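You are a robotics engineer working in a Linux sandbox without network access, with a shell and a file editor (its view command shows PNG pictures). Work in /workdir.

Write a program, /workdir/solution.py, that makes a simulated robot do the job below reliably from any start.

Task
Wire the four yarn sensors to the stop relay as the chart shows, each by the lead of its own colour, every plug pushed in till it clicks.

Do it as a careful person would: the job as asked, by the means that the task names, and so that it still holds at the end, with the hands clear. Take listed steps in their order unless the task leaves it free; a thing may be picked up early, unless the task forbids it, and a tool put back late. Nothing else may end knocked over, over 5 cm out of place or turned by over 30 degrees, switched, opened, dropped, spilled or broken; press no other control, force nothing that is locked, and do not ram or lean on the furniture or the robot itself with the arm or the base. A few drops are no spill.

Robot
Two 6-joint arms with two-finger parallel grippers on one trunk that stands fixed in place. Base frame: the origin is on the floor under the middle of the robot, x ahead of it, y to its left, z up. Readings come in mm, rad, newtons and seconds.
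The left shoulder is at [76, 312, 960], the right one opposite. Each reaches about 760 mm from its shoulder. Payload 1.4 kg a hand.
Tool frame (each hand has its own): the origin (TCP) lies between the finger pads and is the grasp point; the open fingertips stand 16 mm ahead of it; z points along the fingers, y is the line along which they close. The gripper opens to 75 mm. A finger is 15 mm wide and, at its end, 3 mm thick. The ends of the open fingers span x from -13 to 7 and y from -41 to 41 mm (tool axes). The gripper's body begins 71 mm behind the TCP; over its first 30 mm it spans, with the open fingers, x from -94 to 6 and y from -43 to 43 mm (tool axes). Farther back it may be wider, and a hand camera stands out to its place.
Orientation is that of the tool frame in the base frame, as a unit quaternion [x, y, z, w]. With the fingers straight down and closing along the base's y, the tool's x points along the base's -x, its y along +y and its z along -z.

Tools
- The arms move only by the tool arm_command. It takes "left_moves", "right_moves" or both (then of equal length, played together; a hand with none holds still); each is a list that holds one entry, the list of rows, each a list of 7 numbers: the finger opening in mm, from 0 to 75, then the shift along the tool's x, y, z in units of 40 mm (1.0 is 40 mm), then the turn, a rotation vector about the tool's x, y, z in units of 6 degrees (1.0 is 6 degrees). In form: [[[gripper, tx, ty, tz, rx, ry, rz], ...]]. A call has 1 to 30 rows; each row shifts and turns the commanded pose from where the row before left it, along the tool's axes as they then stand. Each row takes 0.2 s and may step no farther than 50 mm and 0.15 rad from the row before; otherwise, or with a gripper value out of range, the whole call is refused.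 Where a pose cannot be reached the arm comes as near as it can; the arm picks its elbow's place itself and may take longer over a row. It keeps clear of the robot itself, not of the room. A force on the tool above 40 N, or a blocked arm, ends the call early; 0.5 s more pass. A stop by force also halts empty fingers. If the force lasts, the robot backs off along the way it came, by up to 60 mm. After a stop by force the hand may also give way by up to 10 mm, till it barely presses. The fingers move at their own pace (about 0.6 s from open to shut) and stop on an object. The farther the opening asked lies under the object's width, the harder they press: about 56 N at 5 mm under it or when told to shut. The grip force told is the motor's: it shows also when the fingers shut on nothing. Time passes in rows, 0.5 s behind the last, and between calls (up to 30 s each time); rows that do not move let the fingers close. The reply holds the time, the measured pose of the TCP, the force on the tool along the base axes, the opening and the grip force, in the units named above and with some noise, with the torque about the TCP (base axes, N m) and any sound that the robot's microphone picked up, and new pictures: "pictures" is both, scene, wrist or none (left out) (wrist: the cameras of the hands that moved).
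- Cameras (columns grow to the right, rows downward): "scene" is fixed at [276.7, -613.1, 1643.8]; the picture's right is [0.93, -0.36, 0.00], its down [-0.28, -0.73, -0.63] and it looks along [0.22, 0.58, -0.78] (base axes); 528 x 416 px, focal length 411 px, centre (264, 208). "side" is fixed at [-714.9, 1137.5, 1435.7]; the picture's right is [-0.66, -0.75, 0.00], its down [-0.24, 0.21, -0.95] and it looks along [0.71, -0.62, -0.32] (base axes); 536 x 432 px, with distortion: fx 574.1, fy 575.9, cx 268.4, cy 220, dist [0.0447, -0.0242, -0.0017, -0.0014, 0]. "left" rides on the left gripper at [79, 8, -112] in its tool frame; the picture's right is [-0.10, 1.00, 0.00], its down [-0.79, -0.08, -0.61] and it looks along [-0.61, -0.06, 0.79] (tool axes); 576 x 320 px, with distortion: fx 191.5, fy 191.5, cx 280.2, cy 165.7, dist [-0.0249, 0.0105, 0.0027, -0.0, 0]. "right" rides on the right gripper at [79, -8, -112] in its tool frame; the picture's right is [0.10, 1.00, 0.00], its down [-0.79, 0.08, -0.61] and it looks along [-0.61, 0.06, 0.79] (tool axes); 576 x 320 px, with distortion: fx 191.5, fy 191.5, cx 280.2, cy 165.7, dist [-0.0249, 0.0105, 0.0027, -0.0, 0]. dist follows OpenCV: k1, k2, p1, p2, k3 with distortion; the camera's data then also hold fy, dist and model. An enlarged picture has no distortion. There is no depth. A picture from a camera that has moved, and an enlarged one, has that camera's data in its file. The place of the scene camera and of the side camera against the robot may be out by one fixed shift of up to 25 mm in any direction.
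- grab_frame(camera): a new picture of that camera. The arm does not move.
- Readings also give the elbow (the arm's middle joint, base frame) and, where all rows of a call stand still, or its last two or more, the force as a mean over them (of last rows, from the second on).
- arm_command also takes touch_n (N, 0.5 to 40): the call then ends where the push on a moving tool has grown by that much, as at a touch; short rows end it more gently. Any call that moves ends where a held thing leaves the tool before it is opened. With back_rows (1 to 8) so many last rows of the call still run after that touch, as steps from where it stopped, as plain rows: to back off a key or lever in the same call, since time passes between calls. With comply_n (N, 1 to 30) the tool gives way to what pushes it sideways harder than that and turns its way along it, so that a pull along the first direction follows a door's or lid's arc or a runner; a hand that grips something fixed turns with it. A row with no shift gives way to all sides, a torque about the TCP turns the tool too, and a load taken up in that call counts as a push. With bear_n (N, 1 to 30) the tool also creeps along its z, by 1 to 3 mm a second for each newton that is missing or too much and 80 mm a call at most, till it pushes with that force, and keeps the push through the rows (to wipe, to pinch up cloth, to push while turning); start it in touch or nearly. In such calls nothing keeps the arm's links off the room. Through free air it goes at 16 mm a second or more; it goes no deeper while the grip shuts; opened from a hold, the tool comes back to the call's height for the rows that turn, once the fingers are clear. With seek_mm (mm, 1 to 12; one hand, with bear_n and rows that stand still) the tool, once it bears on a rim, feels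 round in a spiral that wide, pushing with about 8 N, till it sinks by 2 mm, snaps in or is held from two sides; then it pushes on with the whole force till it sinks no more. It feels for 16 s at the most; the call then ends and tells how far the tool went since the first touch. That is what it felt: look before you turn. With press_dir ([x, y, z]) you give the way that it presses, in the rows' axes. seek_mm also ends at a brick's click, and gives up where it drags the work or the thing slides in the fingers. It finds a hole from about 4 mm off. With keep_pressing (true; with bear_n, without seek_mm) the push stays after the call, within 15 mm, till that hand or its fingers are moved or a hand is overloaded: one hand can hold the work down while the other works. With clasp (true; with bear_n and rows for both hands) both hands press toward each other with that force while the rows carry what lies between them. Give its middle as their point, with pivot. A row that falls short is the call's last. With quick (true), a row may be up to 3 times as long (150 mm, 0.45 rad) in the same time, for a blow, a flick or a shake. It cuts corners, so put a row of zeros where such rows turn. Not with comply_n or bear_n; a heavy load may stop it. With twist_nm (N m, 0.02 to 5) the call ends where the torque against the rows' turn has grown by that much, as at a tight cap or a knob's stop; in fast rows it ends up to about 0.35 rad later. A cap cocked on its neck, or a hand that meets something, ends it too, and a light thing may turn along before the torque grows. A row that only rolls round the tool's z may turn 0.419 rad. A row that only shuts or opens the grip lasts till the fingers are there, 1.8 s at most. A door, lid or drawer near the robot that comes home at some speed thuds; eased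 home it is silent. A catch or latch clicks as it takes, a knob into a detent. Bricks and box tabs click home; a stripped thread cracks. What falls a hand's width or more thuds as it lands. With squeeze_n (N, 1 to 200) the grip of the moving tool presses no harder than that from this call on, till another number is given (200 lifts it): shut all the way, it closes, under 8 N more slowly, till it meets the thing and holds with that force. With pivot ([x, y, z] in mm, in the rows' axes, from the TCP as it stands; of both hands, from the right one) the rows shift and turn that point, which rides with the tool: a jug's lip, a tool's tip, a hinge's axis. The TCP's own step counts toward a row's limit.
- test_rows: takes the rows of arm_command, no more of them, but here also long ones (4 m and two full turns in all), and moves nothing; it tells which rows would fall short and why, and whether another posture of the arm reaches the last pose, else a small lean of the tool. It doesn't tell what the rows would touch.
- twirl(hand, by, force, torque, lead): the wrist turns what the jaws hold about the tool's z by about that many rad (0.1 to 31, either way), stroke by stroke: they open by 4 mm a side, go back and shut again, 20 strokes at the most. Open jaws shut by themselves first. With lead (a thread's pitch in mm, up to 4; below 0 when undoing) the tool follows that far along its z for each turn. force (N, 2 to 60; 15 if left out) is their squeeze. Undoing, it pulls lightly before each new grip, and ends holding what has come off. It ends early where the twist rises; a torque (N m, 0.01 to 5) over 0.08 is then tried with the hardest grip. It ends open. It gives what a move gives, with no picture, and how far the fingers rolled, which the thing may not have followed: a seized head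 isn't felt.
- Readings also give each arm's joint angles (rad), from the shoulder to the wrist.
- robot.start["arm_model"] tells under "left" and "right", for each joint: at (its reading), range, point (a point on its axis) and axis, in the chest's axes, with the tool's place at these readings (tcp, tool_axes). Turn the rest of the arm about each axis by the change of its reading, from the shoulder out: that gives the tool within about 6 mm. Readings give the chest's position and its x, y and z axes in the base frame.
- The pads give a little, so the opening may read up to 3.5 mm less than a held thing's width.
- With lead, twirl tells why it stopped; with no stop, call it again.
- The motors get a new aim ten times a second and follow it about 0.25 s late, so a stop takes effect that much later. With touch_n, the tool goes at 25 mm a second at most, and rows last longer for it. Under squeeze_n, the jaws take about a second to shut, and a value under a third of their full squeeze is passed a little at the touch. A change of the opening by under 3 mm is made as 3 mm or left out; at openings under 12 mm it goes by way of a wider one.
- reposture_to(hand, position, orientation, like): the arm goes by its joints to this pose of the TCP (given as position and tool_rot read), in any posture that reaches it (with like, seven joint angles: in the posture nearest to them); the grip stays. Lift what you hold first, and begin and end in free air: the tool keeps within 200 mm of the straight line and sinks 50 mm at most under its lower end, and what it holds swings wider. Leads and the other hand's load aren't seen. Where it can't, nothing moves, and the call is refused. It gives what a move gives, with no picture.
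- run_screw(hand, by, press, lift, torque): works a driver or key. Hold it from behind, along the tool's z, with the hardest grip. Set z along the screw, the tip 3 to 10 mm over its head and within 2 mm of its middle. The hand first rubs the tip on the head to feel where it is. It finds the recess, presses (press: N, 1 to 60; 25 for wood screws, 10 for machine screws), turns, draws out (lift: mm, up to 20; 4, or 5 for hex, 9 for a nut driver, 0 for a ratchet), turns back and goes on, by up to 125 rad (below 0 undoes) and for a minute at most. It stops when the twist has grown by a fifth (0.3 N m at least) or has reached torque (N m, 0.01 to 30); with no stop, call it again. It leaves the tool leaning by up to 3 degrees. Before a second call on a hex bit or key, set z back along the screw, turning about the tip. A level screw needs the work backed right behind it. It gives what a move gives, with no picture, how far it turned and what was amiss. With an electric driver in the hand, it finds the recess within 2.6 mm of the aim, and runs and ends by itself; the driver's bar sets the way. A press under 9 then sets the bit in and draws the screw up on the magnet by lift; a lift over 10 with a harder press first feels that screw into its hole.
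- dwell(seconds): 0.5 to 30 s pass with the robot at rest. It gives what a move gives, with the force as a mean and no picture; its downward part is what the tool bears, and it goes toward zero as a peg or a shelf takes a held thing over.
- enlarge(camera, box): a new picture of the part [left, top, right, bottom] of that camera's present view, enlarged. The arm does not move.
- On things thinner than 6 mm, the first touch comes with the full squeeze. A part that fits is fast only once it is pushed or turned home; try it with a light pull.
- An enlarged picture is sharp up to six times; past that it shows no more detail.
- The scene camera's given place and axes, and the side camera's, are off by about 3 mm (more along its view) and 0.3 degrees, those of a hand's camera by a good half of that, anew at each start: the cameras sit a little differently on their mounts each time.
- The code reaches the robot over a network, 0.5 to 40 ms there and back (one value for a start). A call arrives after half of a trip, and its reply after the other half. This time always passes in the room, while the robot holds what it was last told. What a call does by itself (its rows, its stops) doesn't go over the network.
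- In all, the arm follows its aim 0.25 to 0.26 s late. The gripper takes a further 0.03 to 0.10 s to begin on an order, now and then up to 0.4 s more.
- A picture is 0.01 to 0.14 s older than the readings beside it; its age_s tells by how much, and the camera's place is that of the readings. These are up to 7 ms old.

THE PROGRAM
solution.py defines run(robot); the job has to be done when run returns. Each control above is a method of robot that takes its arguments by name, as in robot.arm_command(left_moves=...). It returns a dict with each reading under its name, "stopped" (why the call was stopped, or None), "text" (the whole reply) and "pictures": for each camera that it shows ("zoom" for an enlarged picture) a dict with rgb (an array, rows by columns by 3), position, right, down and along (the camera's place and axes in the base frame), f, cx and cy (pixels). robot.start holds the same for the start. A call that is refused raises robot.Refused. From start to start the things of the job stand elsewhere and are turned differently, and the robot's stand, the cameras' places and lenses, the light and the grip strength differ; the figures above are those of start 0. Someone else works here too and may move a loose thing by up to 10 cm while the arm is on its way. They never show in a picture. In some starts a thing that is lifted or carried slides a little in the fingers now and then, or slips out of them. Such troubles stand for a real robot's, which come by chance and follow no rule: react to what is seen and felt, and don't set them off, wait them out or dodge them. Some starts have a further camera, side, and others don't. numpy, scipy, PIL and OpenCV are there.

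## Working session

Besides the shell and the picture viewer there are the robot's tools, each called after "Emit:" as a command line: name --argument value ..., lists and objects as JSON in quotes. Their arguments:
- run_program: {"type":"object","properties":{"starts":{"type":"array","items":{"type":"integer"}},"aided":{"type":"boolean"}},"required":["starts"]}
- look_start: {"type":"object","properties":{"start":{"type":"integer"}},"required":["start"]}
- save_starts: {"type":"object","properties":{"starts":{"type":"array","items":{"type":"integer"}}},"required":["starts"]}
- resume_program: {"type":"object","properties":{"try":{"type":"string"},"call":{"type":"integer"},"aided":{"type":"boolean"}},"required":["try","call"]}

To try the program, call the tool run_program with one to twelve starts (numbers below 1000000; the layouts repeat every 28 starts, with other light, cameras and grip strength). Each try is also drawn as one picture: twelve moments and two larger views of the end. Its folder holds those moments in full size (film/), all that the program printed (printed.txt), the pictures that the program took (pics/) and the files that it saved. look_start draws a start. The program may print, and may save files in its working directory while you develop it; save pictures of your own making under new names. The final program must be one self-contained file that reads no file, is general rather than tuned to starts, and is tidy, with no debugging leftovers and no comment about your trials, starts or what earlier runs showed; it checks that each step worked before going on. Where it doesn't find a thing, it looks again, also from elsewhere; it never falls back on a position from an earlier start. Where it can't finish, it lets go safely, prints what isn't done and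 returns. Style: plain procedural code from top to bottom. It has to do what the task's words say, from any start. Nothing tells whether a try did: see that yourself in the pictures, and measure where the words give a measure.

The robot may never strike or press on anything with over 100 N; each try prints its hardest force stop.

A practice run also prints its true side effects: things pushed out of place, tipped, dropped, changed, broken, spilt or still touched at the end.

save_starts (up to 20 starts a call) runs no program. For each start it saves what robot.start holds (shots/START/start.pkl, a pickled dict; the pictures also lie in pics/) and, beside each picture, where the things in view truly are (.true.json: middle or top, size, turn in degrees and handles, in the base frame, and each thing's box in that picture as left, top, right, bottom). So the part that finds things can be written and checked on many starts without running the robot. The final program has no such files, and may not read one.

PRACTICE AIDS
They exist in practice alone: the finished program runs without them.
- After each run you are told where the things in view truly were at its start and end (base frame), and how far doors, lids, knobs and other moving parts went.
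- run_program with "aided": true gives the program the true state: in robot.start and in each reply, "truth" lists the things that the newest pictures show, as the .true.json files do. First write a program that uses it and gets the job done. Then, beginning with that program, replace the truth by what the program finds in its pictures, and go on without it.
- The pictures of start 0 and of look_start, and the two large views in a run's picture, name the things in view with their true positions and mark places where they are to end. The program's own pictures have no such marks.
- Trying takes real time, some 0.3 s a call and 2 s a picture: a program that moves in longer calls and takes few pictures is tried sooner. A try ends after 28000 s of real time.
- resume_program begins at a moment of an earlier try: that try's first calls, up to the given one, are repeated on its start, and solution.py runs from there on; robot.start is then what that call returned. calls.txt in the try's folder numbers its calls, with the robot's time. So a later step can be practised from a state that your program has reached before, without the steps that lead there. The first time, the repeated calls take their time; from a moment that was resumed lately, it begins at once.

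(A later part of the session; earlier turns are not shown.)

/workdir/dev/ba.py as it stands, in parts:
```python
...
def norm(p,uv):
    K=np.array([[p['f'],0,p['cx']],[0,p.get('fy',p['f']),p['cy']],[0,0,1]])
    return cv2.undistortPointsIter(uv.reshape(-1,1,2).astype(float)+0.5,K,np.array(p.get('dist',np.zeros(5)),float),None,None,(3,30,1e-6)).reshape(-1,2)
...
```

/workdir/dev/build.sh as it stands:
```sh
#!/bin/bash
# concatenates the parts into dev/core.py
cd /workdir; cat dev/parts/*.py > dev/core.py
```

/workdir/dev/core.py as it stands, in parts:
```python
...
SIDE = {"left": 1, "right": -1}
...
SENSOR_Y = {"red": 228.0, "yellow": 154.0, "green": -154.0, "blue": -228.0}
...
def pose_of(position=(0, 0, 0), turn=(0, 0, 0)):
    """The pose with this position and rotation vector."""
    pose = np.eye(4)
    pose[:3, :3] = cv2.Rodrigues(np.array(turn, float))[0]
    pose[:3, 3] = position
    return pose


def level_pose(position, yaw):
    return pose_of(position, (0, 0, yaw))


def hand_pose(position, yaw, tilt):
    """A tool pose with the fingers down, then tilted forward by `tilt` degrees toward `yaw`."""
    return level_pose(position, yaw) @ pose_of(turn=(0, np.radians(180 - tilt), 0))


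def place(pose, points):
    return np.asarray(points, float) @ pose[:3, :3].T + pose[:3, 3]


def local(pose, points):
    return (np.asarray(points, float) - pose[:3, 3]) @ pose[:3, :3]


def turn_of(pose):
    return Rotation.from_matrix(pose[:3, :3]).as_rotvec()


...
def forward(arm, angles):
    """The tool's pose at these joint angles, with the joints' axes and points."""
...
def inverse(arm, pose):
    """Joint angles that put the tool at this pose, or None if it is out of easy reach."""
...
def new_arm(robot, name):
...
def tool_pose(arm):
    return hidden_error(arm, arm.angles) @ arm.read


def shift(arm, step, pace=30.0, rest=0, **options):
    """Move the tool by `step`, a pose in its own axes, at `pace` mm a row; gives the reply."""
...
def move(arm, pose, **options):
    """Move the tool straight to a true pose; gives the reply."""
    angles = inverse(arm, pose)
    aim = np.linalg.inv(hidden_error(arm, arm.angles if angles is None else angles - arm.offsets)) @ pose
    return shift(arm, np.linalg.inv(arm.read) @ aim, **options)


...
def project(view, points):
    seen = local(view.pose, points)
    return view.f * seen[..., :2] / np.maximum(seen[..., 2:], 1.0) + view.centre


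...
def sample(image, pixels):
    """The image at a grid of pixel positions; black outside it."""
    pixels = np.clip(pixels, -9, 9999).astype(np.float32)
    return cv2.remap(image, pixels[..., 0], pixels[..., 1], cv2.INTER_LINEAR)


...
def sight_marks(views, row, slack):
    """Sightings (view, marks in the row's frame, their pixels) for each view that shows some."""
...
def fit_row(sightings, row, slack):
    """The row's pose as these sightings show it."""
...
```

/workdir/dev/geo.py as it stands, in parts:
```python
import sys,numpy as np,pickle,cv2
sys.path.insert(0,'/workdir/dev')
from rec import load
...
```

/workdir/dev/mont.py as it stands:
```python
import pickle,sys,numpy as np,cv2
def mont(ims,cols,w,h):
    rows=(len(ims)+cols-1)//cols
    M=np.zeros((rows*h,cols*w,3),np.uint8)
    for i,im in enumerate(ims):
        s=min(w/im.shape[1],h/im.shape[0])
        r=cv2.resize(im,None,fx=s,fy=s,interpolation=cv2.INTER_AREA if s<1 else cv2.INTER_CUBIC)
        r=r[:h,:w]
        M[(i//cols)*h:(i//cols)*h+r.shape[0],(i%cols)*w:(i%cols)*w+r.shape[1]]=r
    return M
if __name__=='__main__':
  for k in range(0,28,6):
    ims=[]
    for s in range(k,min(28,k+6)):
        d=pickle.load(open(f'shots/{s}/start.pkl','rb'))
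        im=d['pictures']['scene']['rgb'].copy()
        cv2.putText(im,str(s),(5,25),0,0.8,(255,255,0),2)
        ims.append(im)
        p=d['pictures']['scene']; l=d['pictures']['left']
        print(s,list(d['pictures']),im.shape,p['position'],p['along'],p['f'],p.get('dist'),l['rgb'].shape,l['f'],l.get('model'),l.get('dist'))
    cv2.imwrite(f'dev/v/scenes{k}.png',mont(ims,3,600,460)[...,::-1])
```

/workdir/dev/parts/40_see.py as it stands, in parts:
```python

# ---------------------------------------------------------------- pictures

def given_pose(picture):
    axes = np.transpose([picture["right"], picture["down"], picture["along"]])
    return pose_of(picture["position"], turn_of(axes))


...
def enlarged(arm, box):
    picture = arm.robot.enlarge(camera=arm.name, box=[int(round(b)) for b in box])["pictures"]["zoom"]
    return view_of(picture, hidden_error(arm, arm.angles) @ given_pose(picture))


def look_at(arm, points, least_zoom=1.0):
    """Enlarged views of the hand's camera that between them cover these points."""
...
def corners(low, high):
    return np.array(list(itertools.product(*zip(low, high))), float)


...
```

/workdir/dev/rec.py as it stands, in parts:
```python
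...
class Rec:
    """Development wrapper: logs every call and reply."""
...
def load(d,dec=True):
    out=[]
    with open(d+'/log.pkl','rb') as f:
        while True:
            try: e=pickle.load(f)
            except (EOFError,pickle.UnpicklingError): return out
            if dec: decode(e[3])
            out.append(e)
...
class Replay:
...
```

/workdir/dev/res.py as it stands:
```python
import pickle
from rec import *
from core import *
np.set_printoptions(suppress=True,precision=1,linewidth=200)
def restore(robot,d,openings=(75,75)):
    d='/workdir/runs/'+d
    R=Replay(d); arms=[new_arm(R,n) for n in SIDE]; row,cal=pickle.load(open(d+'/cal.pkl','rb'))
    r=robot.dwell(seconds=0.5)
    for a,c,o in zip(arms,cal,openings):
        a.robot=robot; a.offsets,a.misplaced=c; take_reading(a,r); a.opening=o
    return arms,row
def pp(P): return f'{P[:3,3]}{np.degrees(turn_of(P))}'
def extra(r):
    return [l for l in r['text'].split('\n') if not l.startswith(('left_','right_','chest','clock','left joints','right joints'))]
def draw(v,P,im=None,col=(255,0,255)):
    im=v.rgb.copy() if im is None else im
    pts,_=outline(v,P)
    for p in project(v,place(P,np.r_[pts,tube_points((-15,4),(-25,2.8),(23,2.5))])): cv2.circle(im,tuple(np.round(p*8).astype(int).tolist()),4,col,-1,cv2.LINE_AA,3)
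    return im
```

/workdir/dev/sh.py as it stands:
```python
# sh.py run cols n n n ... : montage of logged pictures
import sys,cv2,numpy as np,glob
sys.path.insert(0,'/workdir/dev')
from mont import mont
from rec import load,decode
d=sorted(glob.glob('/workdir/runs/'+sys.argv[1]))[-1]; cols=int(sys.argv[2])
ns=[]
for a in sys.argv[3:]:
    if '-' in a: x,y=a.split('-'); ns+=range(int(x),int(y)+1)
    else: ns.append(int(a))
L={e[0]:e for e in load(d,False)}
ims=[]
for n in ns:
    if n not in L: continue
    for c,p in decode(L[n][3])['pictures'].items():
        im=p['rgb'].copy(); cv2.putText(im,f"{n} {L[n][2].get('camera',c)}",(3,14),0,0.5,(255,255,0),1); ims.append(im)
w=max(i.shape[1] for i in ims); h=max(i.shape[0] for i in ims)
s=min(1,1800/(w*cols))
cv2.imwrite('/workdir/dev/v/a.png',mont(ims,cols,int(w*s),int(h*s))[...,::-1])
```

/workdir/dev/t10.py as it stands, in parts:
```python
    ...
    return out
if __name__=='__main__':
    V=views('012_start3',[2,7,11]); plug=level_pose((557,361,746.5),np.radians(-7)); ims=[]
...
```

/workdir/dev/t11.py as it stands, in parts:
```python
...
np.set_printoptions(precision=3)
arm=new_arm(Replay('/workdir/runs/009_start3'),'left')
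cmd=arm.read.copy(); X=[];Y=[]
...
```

```bash
cd /workdir; python3 - <<'E'
import sys; sys.path.insert(0,'dev')
from rec import *
L=load('runs/015_start3',False)
for e in L[3:6]:
    for p in e[3]['pictures'].values(): print({k:v for k,v in p.items() if k!='rgb'})
s=open('dev/parts/40_see.py').read()
s=s.replace('''["pictures"]["zoom"]
''','''["pictures"]["zoom"]
    arm.read = given_pose(picture) @ np.linalg.inv(arm.camera)
''')
open('dev/parts/40_see.py','w').write(s)
E
bash dev/build.sh; cat > solution.py <<'E'
import sys,pickle
sys.path.insert(0,'/workdir/dev')
from res import *
inv=np.linalg.inv
K=np.array([80,80,80,80,9.5,9.5,9.5])
def run(robot):
    robot=Rec(robot); arms,row=restore(robot,'009_start3',(0,75)); arm,other=arms
    sock,H=pickle.load(open('/workdir/runs/013_start3/st.pkl','rb'))
    def rel(): return inv(sock)@tool_pose(arm)@inv(H)
    def rep(r): print(robot.n,extra(r),arm.force,pp(rel()@pose_of((25,0,0))))
    def see(): look_at(other,place(sock,corners((-70,0,-20),(10,0,30)))); look_at(arm,place(sock,corners((-50,-20,-15),(0,20,15))))
    for d in (40,24,16,10,5,1):
        move(arm,sock@pose_of((-25-d,0,0))@H,pace=4 if d<30 else 10)
        vs=look_at(arm,place(sock,corners((0,-100,-10),(0,90,30))),2.4)
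        S=sight_marks(vs,row,25)
        new=fit_row(S,row,25)@pose_of((0,SENSOR_Y['yellow'],0)); print(d,pp(inv(sock)@new),end=' '); sock=new; print(pp(rel()@pose_of((25,0,0))))
    see()
    for i in range(3): rep(shift(arm,inv(H)@pose_of((3,0,0))@H,pace=3))
    see()
    q=arm.angles.copy(); now,axes,points=forward(arm,q)
    P=now@inv(H)
    give=np.cross(axes,P[:3,3]-points)@P[:3,0]/1000/K
    for F in range(2,22,2):
        new=forward(arm,q+give*F)[0]
        r=shift(arm,inv(now)@new,pace=6,rest=2); now=new; print(F,end=' '); rep(r)
        if extra(r): break
    see(); print(r.keys())
E

```

```text
{'position': array([327.9, 158.3, 842.2]), 'right': array([0.0472, 0.9987, 0.0174]), 'down': array([ 0.3271, -0.0319,  0.9445]), 'along': array([ 0.9438, -0.0388, -0.3281]), 'f': 500.7, 'cx': 272.5, 'cy': 148.1, 'age_s': 0.017}
{'position': array([327.9, 158.3, 842.3]), 'right': array([0.0472, 0.9987, 0.0174]), 'down': array([ 0.327 , -0.0319,  0.9445]), 'along': array([ 0.9438, -0.0388, -0.3281]), 'f': 1145.1, 'cx': 258.9, 'cy': 197.6, 'age_s': 0.044}
```

Emit:
resume_program --try "013_start3" --call 65 --aided true

```text
start 3: the program ran to its end; ended at 88 s after 29 calls; force stops 0; side effects: sm yellow lead a is still touched; picture: runs/016_start3/film.png
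truly, at the start (base frame, mm): red lead middle [487.0, 491.0, 742.0]; red plug middle [624.0, 486.0, 746.0], turned -102.0 degrees; red plug middle [614.0, 441.0, 746.0], turned -102.0 degrees; yellow lead middle [419.0, 351.0, 742.0]; yellow plug middle [557.0, 356.0, 746.0], turned -97.0 degrees; yellow plug middle [551.0, 311.0, 746.0], turned -97.0 degrees; green lead middle [572.0, -355.0, 743.0]; green plug middle [673.0, -263.0, 746.0], turned -58.0 degrees; green plug middle [698.0, -302.0, 746.0], turned -58.0 degrees; blue lead middle [456.0, -380.0, 742.0]; blue plug middle [590.0, -402.0, 746.0], turned -109.0 degrees; blue plug middle [575.0, -446.0, 746.0], turned -101.0 degrees
truly, at the end (base frame, mm): red lead middle [487.0, 491.0, 742.0]; red plug middle [624.0, 486.0, 746.0], turned -102.0 degrees; red plug middle [614.0, 441.0, 746.0], turned -102.0 degrees; yellow lead middle [413.0, 157.0, 748.0]; yellow plug middle [474.0, 154.0, 779.0], turned -91.0 degrees; yellow plug middle [519.0, 292.0, 746.0], turned -48.0 degrees; green lead middle [572.0, -355.0, 743.0]; green plug middle [673.0, -263.0, 746.0], turned -58.0 degrees; green plug middle [698.0, -302.0, 746.0], turned -58.0 degrees; blue plug middle [590.0, -402.0, 746.0], turned -109.0 degrees; blue plug middle [575.0, -446.0, 746.0], turned -101.0 degrees; wiring chart middle [800.0, 69.0, 873.0], turned -94.0 degrees
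40 [-1.  -2.3 -0.4][-0.  -0.1 -0.3] [-38.    3.2  -1.8][0.2 0.5 0.1]
24 [ 0.5  2.  -0.3][0.2 0.2 0.6] [-24.8  -1.9   2.6][-0.2 -0.5 -0.2]
16 [ 0.1 -0.4  0.8][-0.1  0.2 -0. ] [-15.6  -2.6   0.1][ 0.1 -0.4 -0. ]
10 [ 0.2  0.6 -0.4][-0.1 -0.4 -0.4] [-11.    0.7  -0.7][0.3 0.5 0.5]
5 [-0.4 -0.3  0.5][0. 0. 0.] [-4.9  0.8 -0.1][-0.1 -0.   0.1]
1 [ 0.4  0.3 -0.2][-0.  0.  0.] [-0.6 -0.6 -0.2][-0.  -0.1 -0.2]
16 [] [-1.5  0.   0. ] [ 0.6 -1.2 -0.5][-0.1  0.1 -0.3]
17 [] [-2.7  0.3 -0.3] [ 1.1 -0.7 -1. ][ 0.   0.6 -0.3]
18 [] [-3.2  0.1  1.6] [ 1.2 -0.7 -1.1][ 0.1  1.3 -0.6]
2 21 [] [-4.5  0.9  2. ] [ 2.3  0.  -0.4][ 0.2  1.3 -0.6]
4 22 [] [-6.7  1.5  1.4] [ 3.1  0.4 -0.2][ 0.4  1.3 -0.5]
6 23 [] [-8.4  0.9  2.6] [3.7 0.6 0.2][ 0.4  1.1 -0.5]
8 24 [] [-11.2   0.7   2.6] [4.4 0.8 0.4][ 0.4  0.9 -0.4]
10 25 [] [-13.4   0.3   2.7] [5.  0.5 1.3][ 0.4  0.8 -0.5]
12 26 [] [-13.1  -0.1   2.9] [5.7 0.9 1.7][ 0.5  0.6 -0.6]
14 27 ['heard: snap'] [-13.6  -0.2   0.3] [13.2  1.4  2.9][ 0.3 -1.3  0.2]
dict_keys(['stopped', 'text', 'clock', 'left_position', 'left_tool_rot', 'left_wrist_force', 'left_mean force', 'left_torque', 'left_grip_width', 'left_grip_force', 'left_joint angles', 'left_elbow', 'right_position', 'right_tool_rot', 'right_wrist_force', 'right_mean force', 'right_torque', 'right_grip_width', 'right_grip_force', 'right_joint angles', 'right_elbow', "left joints allow a turn about the tool's z of", 'chest position', 'chest axes', 'heard', 'truth', 'pictures'])
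```

```bash
cd /workdir; python3 dev/sh.py 016_start3 2 14 15 19 20 28 29; python3 - <<'E'
import sys; sys.path.insert(0,'dev')
from rec import *
L=load('runs/016_start3',False)
print(repr(L[27][3]['heard']),L[27][3]['left_mean force'])
for n in (14,16,18,21,22,24,26,27,28): print(n,[t for t in L[n][3]['truth'] if t['name']=='yellow plug'][:1])
E
```

```text
'snap' [-14.24, -0.03, 0.28]
14 [{'name': 'yellow plug', 'centre': [465.0, 153.0, 779.0], 'size': [13.0, 13.0, 50.0], 'yaw': -91.0, 'tilt': 92, 'foot_top_z': [772.0, 787.0]}]
16 [{'name': 'yellow plug', 'centre': [466.0, 153.0, 778.0], 'size': [13.0, 13.0, 50.0], 'yaw': -91.0, 'tilt': 92, 'foot_top_z': [771.0, 786.0]}]
18 [{'name': 'yellow plug', 'centre': [466.0, 153.0, 778.0], 'size': [13.0, 13.0, 50.0], 'yaw': -91.0, 'tilt': 91, 'foot_top_z': [771.0, 785.0]}]
21 [{'name': 'yellow plug', 'centre': [466.0, 154.0, 778.0], 'size': [13.0, 13.0, 50.0], 'yaw': -91.0, 'tilt': 91, 'foot_top_z': [772.0, 785.0]}]
22 [{'name': 'yellow plug', 'centre': [467.0, 154.0, 779.0], 'size': [13.0, 13.0, 50.0], 'yaw': -91.0, 'tilt': 91, 'foot_top_z': [772.0, 785.0]}]
24 [{'name': 'yellow plug', 'centre': [467.0, 154.0, 779.0], 'size': [13.0, 13.0, 50.0], 'yaw': -92.0, 'tilt': 91, 'foot_top_z': [772.0, 785.0]}]
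26 [{'name': 'yellow plug', 'centre': [467.0, 154.0, 779.0], 'size': [13.0, 13.0, 50.0], 'yaw': -92.0, 'tilt': 91, 'foot_top_z': [772.0, 786.0]}]
27 [{'name': 'yellow plug', 'centre': [474.0, 154.0, 779.0], 'size': [13.0, 13.0, 50.0], 'yaw': -91.0, 'tilt': 92, 'foot_top_z': [772.0, 787.0]}]
28 [{'name': 'yellow plug', 'centre': [474.0, 154.0, 779.0], 'size': [13.0, 13.0, 50.0], 'yaw': -91.0, 'tilt': 92, 'foot_top_z': [772.0, 787.0]}]
```

View /workdir/dev/v/a.png

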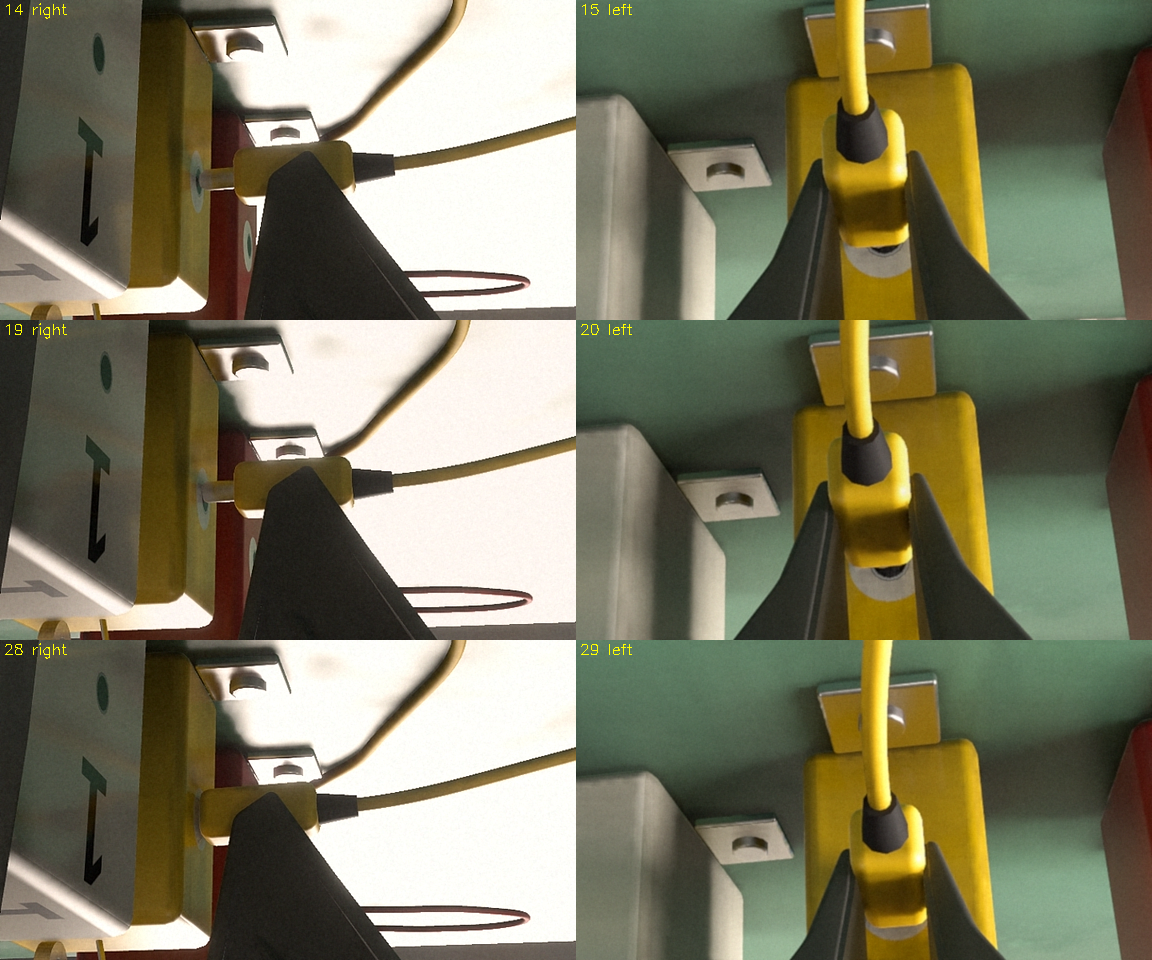

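```bash
cd /workdir; cat > solution.py <<'E'
import sys,pickle
sys.path.insert(0,'/workdir/dev')
from res import *
inv=np.linalg.inv
def run(robot):
    robot=Rec(robot); arms,row=restore(robot,'009_start3',(34,75)); arm,other=arms
    move(arm,pose_of((0,0,120))@tool_pose(arm))
    out=[]
    move(other,hand_pose((380,-230,1080),np.radians(88),55),rest=3)
    for yaw in (0,90):
        move(arm,hand_pose((380,200,900),np.radians(yaw),0),rest=3)
        T=tool_pose(arm); print(local(T,(tool_pose(other)@other.camera)[:3,3]))
        out.append((T,look_at(other,place(T,corners((-130,-130,-260),(130,130,25))))))
    pickle.dump(out,open('prof.pkl','wb'))
E
cat > dev/t9.py <<'E'
from res import *
import glob
O=pickle.load(open(sorted(glob.glob('/workdir/runs/*/prof.pkl'))[-1],'rb'))
ims=[]
for k,(T,a) in enumerate(O):
    v=a[0]; x0,x1,z0,z1=-160,160,-290,30; s=2.5
    x,z=np.meshgrid(np.arange(x0,x1,1/s),np.arange(z0,z1,1/s))
    im=sample(v.rgb,project(v,place(T,np.dstack([x*(k==0),x*(k==1),z])))); im=(255*(im/255.)**0.6).astype(np.uint8)
    for g in range(-280,300,40):
        a,b=int((g-x0)*s),int((g-z0)*s)
        cv2.line(im,(a,0),(a,2000),(255,255,0) if g==0 else (0,120,255),1); cv2.putText(im,str(g),(a+2,12),0,0.4,(255,0,0))
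        cv2.line(im,(0,b),(2000,b),(255,255,0) if g==0 else (0,120,255),1); cv2.putText(im,str(g),(2,b-2),0,0.4,(255,0,0))
    ims.append(im[:800,:800])
cv2.imwrite('dev/v/a.png',np.hstack(ims)[...,::-1])
E
```

```text
(no output)
```

Emit:
resume_program --try "009_start3" --call 38 --aided true

```text
start 3: the program ran to its end; ended at 54 s after 7 calls; force stops 0; side effects: none; picture: runs/017_start3/film.png
truly, at the start (base frame, mm): red lead middle [487.0, 491.0, 742.0]; red plug middle [624.0, 486.0, 746.0], turned -102.0 degrees; red plug middle [614.0, 441.0, 746.0], turned -102.0 degrees; yellow lead middle [419.0, 351.0, 742.0]; yellow plug middle [557.0, 356.0, 746.0], turned -97.0 degrees; yellow plug middle [551.0, 311.0, 746.0], turned -97.0 degrees; green lead middle [572.0, -355.0, 743.0]; green plug middle [673.0, -263.0, 746.0], turned -58.0 degrees; green plug middle [698.0, -302.0, 746.0], turned -58.0 degrees; blue lead middle [456.0, -380.0, 742.0]; blue plug middle [590.0, -402.0, 746.0], turned -109.0 degrees; blue plug middle [575.0, -446.0, 746.0], turned -101.0 degrees
truly, at the end (base frame, mm): red lead middle [487.0, 491.0, 742.0]; red plug middle [624.0, 486.0, 746.0], turned -102.0 degrees; red plug middle [614.0, 441.0, 746.0], turned -102.0 degrees; yellow lead middle [419.0, 351.0, 742.0]; yellow plug middle [557.0, 356.0, 746.0], turned -97.0 degrees; yellow plug middle [551.0, 311.0, 746.0], turned -97.0 degrees; green lead middle [572.0, -355.0, 743.0]; green plug middle [673.0, -263.0, 746.0], turned -58.0 degrees; green plug middle [698.0, -302.0, 746.0], turned -58.0 degrees; blue lead middle [456.0, -380.0, 742.0]; blue plug middle [590.0, -402.0, 746.0], turned -109.0 degrees; blue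 plug middle [575.0, -446.0, 746.0], turned -101.0 degrees; wiring chart middle [800.0, 69.0, 873.0], turned -94.0 degrees
[  52.6 -608.7 -195.5]
[ 604.5   59.9 -202.1]
```

```bash
cd /workdir; python3 dev/t9.py
```

```text
(no output)
```

View /workdir/dev/v/a.png

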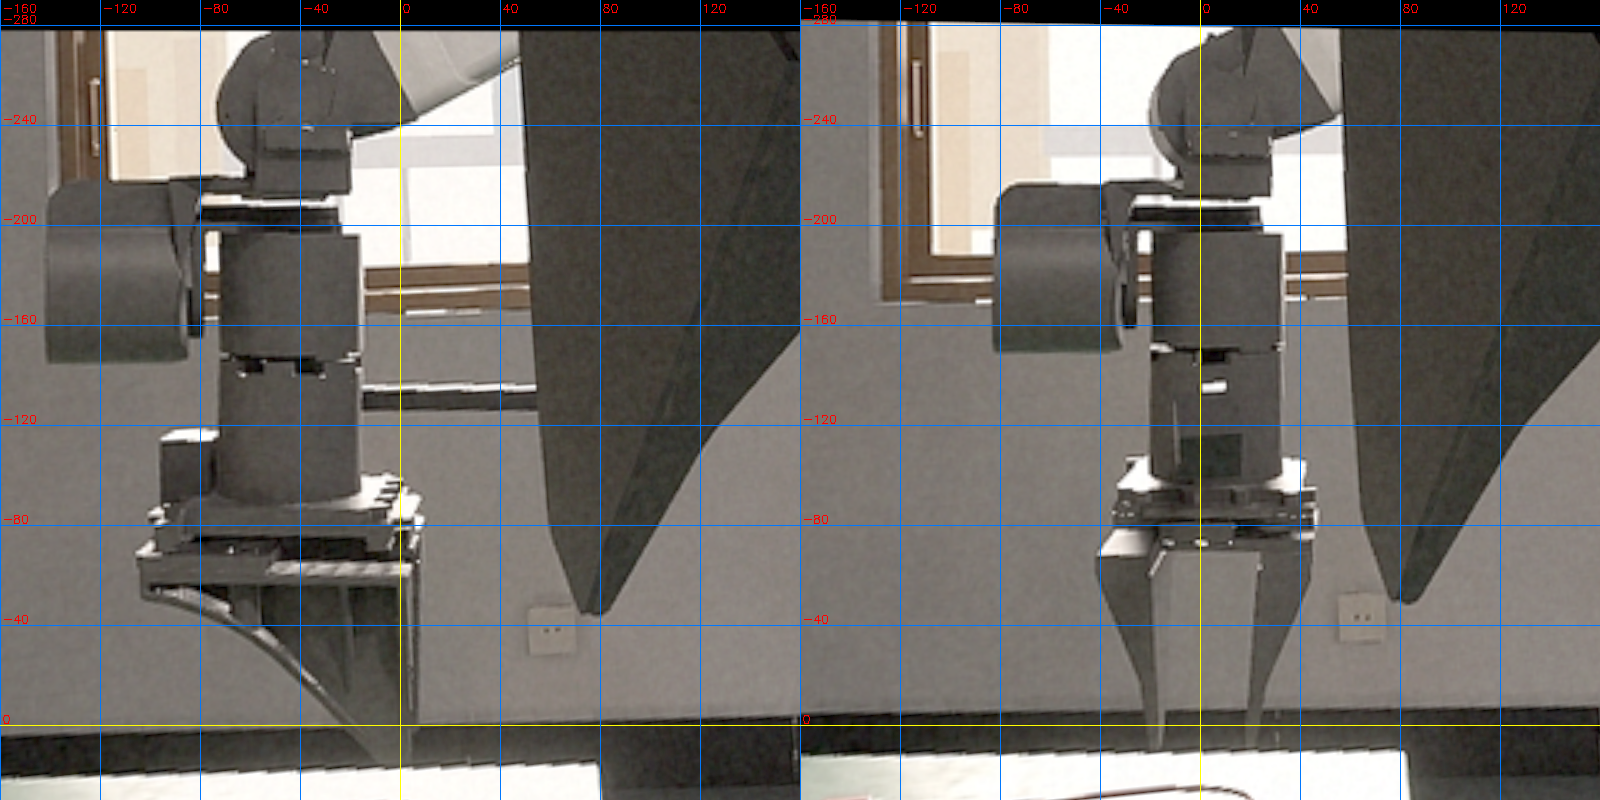

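```bash
cd /workdir; cat > dev/t12.py <<'E'
from res import *
from mont import mont
import json,glob
S=pickle.load(open('dev/surveys.pkl','rb')); ims=[]
for s,(row,truth,PV,CH) in S.items():
    print(s,row[:2,3],[t for t in truth if 'chart' in t['name']][:1],type(CH[0]))
    ims+=[c.rgb if hasattr(c,'rgb') else c[-1].rgb for c in CH][:1]
for s in (2,5,10,13,20):
    ims.append(pickle.load(open(f'shots/{s}/start.pkl','rb'))['pictures']['scene']['rgb'])
cv2.imwrite('dev/v/a.png',mont(ims,4,450,280)[...,::-1])
E
python3 dev/t12.py | cut -c1-260
```

```text
28 [485.9  55.9] [] <class 'types.SimpleNamespace'>
30 [489.6 -48.9] [] <class 'types.SimpleNamespace'>
35 [490.7 102.6] [] <class 'types.SimpleNamespace'>
36 [489.2   3.7] [] <class 'types.SimpleNamespace'>
38 [ 489. -106.] [] <class 'types.SimpleNamespace'>
43 [489.   -3.4] [] <class 'types.SimpleNamespace'>
49 [486.   53.3] [] <class 'types.SimpleNamespace'>
50 [486.8  54.8] [{'name': 'wiring chart', 'centre': [702.0, 23.0, 873.0], 'size': [420.0, 193.0, 265.0], 'yaw': -84.0, 'tilt': 0, 'foot_top_z': [740.0, 1005.0]}] <class 'types.SimpleNamespace'>
51 [488.6   2.3] [] <class 'types.SimpleNamespace'>
54 [488.5  -0.3] [] <class 'types.SimpleNamespace'>
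```

View /workdir/dev/v/a.png

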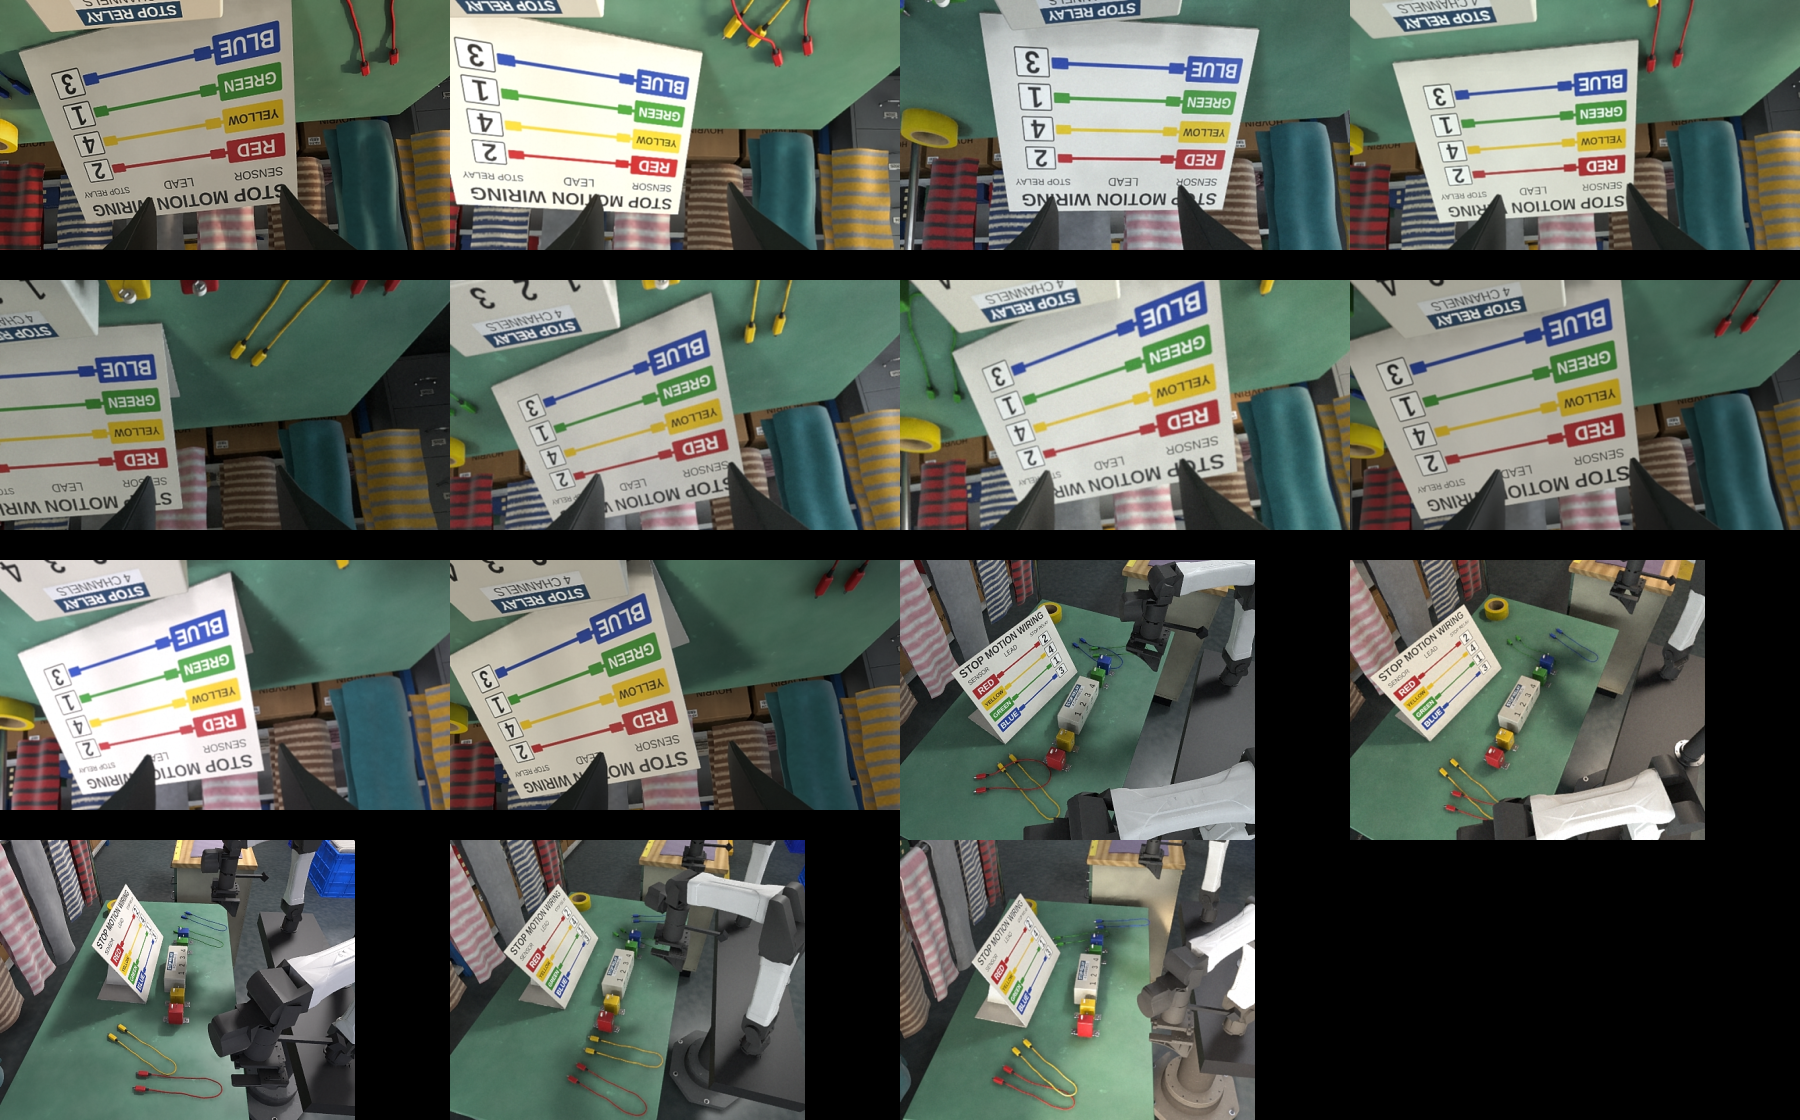

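```bash
cd /workdir; cat > dev/t12.py <<'E'
from res import *
import json,glob
S=pickle.load(open('dev/surveys.pkl','rb'))
def ctruth(s):
    for f in glob.glob(f'shots/{s%28}/pics/*.true.json'):
        for t in json.load(open(f))['things']:
            if 'chart' in t['name']: return t
if __name__=='__main__':
    print([(s,ctruth(s)['centre'][:2],ctruth(s)['yaw']) for s in range(28) if ctruth(s)])
    v=S[36][3][0]; c=(np.array([(1634,213),(1437,222),(1394,63),(1638,40)])-(1350,0))*576/450
    def face(p,lean): return level_pose((p[0],p[1],740),p[2])@pose_of((-96,0,0),(0,lean,0))
    f=least_squares(lambda p:(project(v,place(face(p,p[3]),[(0,210,p[4]),(0,-210,p[4]),(0,-210,0),(0,210,0)]))-c).ravel(),[750,0,0,0.4,297]); print(f.x,np.degrees(f.x[2:4]),f.fun)
    y,z=np.meshgrid(np.arange(230,-230,-1/3),np.arange(310,-10,-1/3))
    im=sample(v.rgb,project(v,place(face(f.x,f.x[3]),np.dstack([0*y,y,z]))))
    for g in range(-220,320,20):
        a,b=int((230-g)*3),int((310-g)*3)
        cv2.line(im,(a,0),(a,2000),(0,220,255),1); cv2.putText(im,str(g),(a+2,12),0,0.4,(255,0,0))
        cv2.line(im,(0,b),(2000,b),(0,220,255),1); cv2.putText(im,str(g),(2,b-2),0,0.4,(255,0,0))
    cv2.imwrite('dev/v/a.png',im[...,::-1])
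E
python3 dev/t12.py
```

```text
[(10, [719.0, -152.0], -93.0)]
[788.1  44.9  -0.    0.5 299.9] [-0.3 28.2] [-0.2 -1.9  0.1  2.  -0.1 -0.1  0.2  0.3]
```

View /workdir/dev/v/a.png

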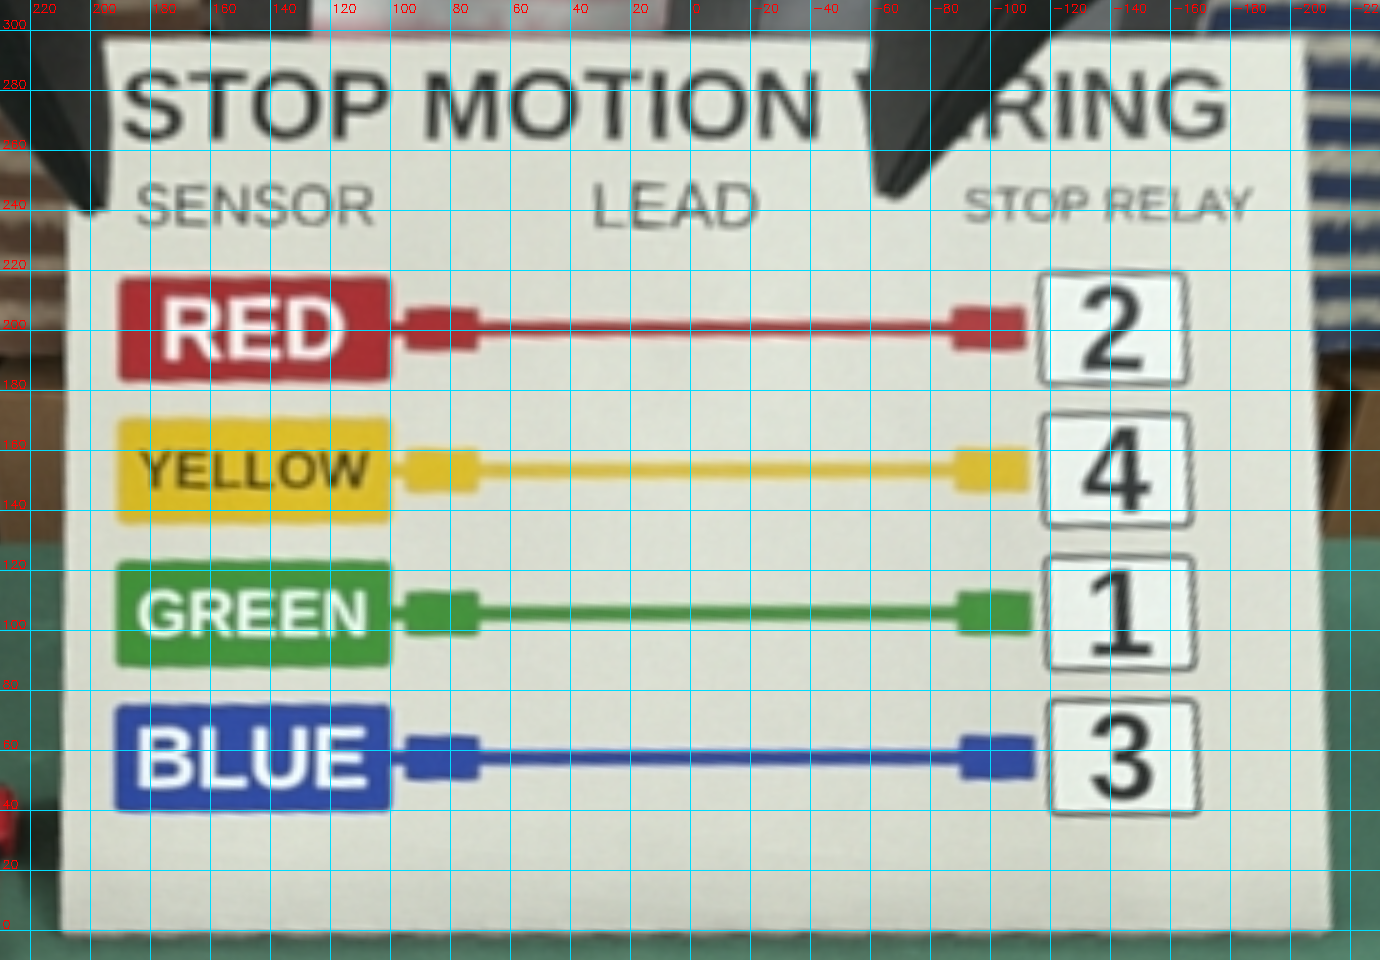

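```bash
cd /workdir; cat > dev/t13.py <<'E'
from res import *
np.set_printoptions(precision=2)
K=np.array([80,80,80,80,9.5,9.5,9.5])
for s in (0,10,7):
    st=pickle.load(open(f'shots/{s}/start.pkl','rb')); print(s,[st['arm_model'][n]['point'][0] for n in SIDE],st['chest position'])
arm=new_arm(Replay('/workdir/runs/009_start3'),'left')
for y in (330,154,0,-80,-130,-180):
  for tilt in (32,40):
    for roll in (0,15,30,45):
        G=hand_pose((-7,0,-5.5),0,tilt)@pose_of((-7,0,-16))
        P=pose_of((475,y,780),(-np.radians(roll),0,0))
        q=inverse(arm,P@G)
        if q is None: continue
        now,axes,points=forward(arm,q); give=np.cross(axes,P[:3,3]-points)@P[:3,0]/1000/K
        c=forward(arm,q+20*give)[0]; d=np.linalg.inv(now)@c
        print(y,tilt,roll,q[[0,1,3,4,5,6]],(q+20*give)[[3,4,5]],round(np.linalg.norm(d[:3,3])),round(np.linalg.norm(turn_of(d)),2))
E
python3 dev/t13.py
```

```text
0 [[60.0, 300.0, -40.9], [60.0, -300.0, -40.9]] [0.0, -0.0, 960.1]
10 [[60.0, 300.0, -40.9], [60.0, -300.0, -40.9]] [-0.0, -0.1, 960.1]
7 [[60.0, 300.0, -40.9], [60.0, -300.0, -40.9]] [-0.2, 0.2, 960.1]
330 32 0 [-0.08  0.46  2.13 -0.01  1.53 -0.07] [ 2.03 -0.51  1.5 ] 189 0.65
330 32 15 [-0.21  0.5   2.09  0.02  1.24 -0.04] [ 1.99 -0.46  1.22] 177 0.63
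330 32 30 [-0.32  0.58  2.03  0.06  0.96 -0.02] [ 1.94 -0.38  0.96] 151 0.57
330 32 45 [-0.41  0.7   1.95  0.1   0.71  0.01] [ 1.86 -0.28  0.71] 119 0.5
330 40 0 [-0.09  0.42  2.29 -0.27  1.51 -0.07] [ 2.19 -0.74  1.49] 183 0.62
330 40 15 [-0.22  0.45  2.26 -0.24  1.23 -0.  ] [ 2.16 -0.69  1.23] 171 0.6
330 40 30 [-0.33  0.54  2.21 -0.23  0.96  0.07] [ 2.11 -0.64  0.99] 147 0.55
330 40 45 [-0.42  0.65  2.14 -0.25  0.71  0.16] [ 2.05 -0.59  0.77] 118 0.48
154 32 0 [0.39 0.54 1.99 0.09 1.77 0.34] [ 1.89 -0.38  1.9 ] 176 0.62
154 32 15 [ 0.28  0.51  2.09 -0.07  1.5   0.37] [ 1.99 -0.54  1.64] 184 0.63
154 32 30 [ 0.16  0.54  2.17 -0.24  1.23  0.44] [ 2.07 -0.68  1.39] 175 0.61
154 32 45 [ 0.06  0.62  2.22 -0.45  0.97  0.54] [ 2.12 -0.83  1.16] 155 0.56
154 40 0 [ 0.42  0.5   2.15 -0.16  1.83  0.33] [ 2.05 -0.59  1.95] 168 0.59
154 40 15 [ 0.3   0.47  2.25 -0.32  1.57  0.4 ] [ 2.15 -0.75  1.71] 176 0.6
154 40 30 [ 0.19  0.51  2.32 -0.5   1.31  0.49] [ 2.22 -0.91  1.48] 170 0.58
154 40 45 [ 0.09  0.62  2.36 -0.74  1.06  0.63] [ 2.26 -1.08  1.27] 152 0.54
0 32 0 [0.7  0.81 1.5  0.39 1.92 0.62] [1.43 0.   2.14] 155 0.56
0 32 15 [0.62 0.71 1.74 0.1  1.7  0.66] [ 1.66 -0.3   1.93] 169 0.58
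0 32 30 [ 0.54  0.68  1.92 -0.2   1.48  0.73] [ 1.84 -0.57  1.73] 172 0.58
0 32 45 [ 0.46  0.72  2.05 -0.52  1.26  0.84] [ 1.97 -0.85  1.54] 164 0.57
0 40 0 [0.74 0.75 1.67 0.17 2.02 0.61] [ 1.6  -0.19  2.22] 145 0.53
0 40 15 [ 0.66  0.67  1.88 -0.11  1.81  0.67] [ 1.8  -0.47  2.03] 159 0.55
0 40 30 [ 0.58  0.65  2.05 -0.4   1.6   0.76] [ 1.97 -0.75  1.85] 163 0.55
0 40 45 [ 0.5   0.72  2.16 -0.73  1.41  0.89] [ 2.08 -1.02  1.68] 156 0.54
-80 32 0 [0.82 1.04 1.04 0.65 1.97 0.74] [0.99 0.3  2.22] 150 0.54
-80 32 15 [0.76 0.88 1.41 0.27 1.78 0.77] [ 1.35 -0.08  2.03] 164 0.56
-80 32 30 [ 0.69  0.81  1.67 -0.08  1.58  0.84] [ 1.6  -0.42  1.86] 169 0.57
-80 32 45 [ 0.62  0.82  1.85 -0.44  1.39  0.95] [ 1.77 -0.73  1.7 ] 165 0.56
-80 40 0 [0.86 0.96 1.26 0.42 2.08 0.72] [1.21 0.1  2.31] 141 0.5
-80 40 15 [0.8  0.83 1.56 0.07 1.9  0.78] [ 1.5  -0.25  2.14] 154 0.53
-80 40 30 [ 0.73  0.78  1.79 -0.26  1.72  0.86] [ 1.72 -0.57  1.98] 160 0.54
-80 40 45 [ 0.67  0.81  1.95 -0.61  1.55  0.98] [ 1.87 -0.87  1.84] 157 0.53
-130 32 0 [0.88 1.36 0.41 0.99 1.99 0.8 ] [0.37 0.66 2.26] 148 0.52
-130 32 15 [0.83 1.03 1.13 0.42 1.81 0.83] [1.07 0.09 2.09] 163 0.55
-130 32 30 [0.77 0.91 1.46 0.02 1.63 0.9 ] [ 1.4  -0.29  1.92] 169 0.56
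-130 32 45 [ 0.71  0.9   1.67 -0.36  1.46  1.  ] [ 1.61 -0.63  1.78] 168 0.55
-130 40 0 [0.92 1.16 0.87 0.65 2.11 0.79] [0.82 0.35 2.35] 141 0.49
-130 40 15 [0.87 0.96 1.3  0.22 1.94 0.83] [ 1.25 -0.08  2.2 ] 154 0.52
-130 40 30 [ 0.81  0.88  1.58 -0.15  1.77  0.92] [ 1.52 -0.43  2.05] 160 0.53
-130 40 45 [ 0.76  0.89  1.77 -0.51  1.62  1.03] [ 1.71 -0.75  1.92] 159 0.52
-180 32 15 [0.89 1.26 0.66 0.67 1.85 0.88] [0.62 0.36 2.13] 164 0.54
-180 32 30 [0.84 1.05 1.19 0.17 1.68 0.95] [ 1.13 -0.13  1.98] 172 0.55
-180 32 45 [ 0.79  1.    1.46 -0.25  1.52  1.05] [ 1.4  -0.5   1.84] 171 0.55
-180 40 15 [0.92 1.15 0.94 0.42 1.98 0.89] [0.89 0.14 2.25] 156 0.51
-180 40 30 [ 0.88  1.01  1.32 -0.01  1.82  0.96] [ 1.27 -0.27  2.11] 163 0.52
-180 40 45 [ 0.83  0.98  1.56 -0.39  1.68  1.07] [ 1.5  -0.62  1.99] 163 0.52
```

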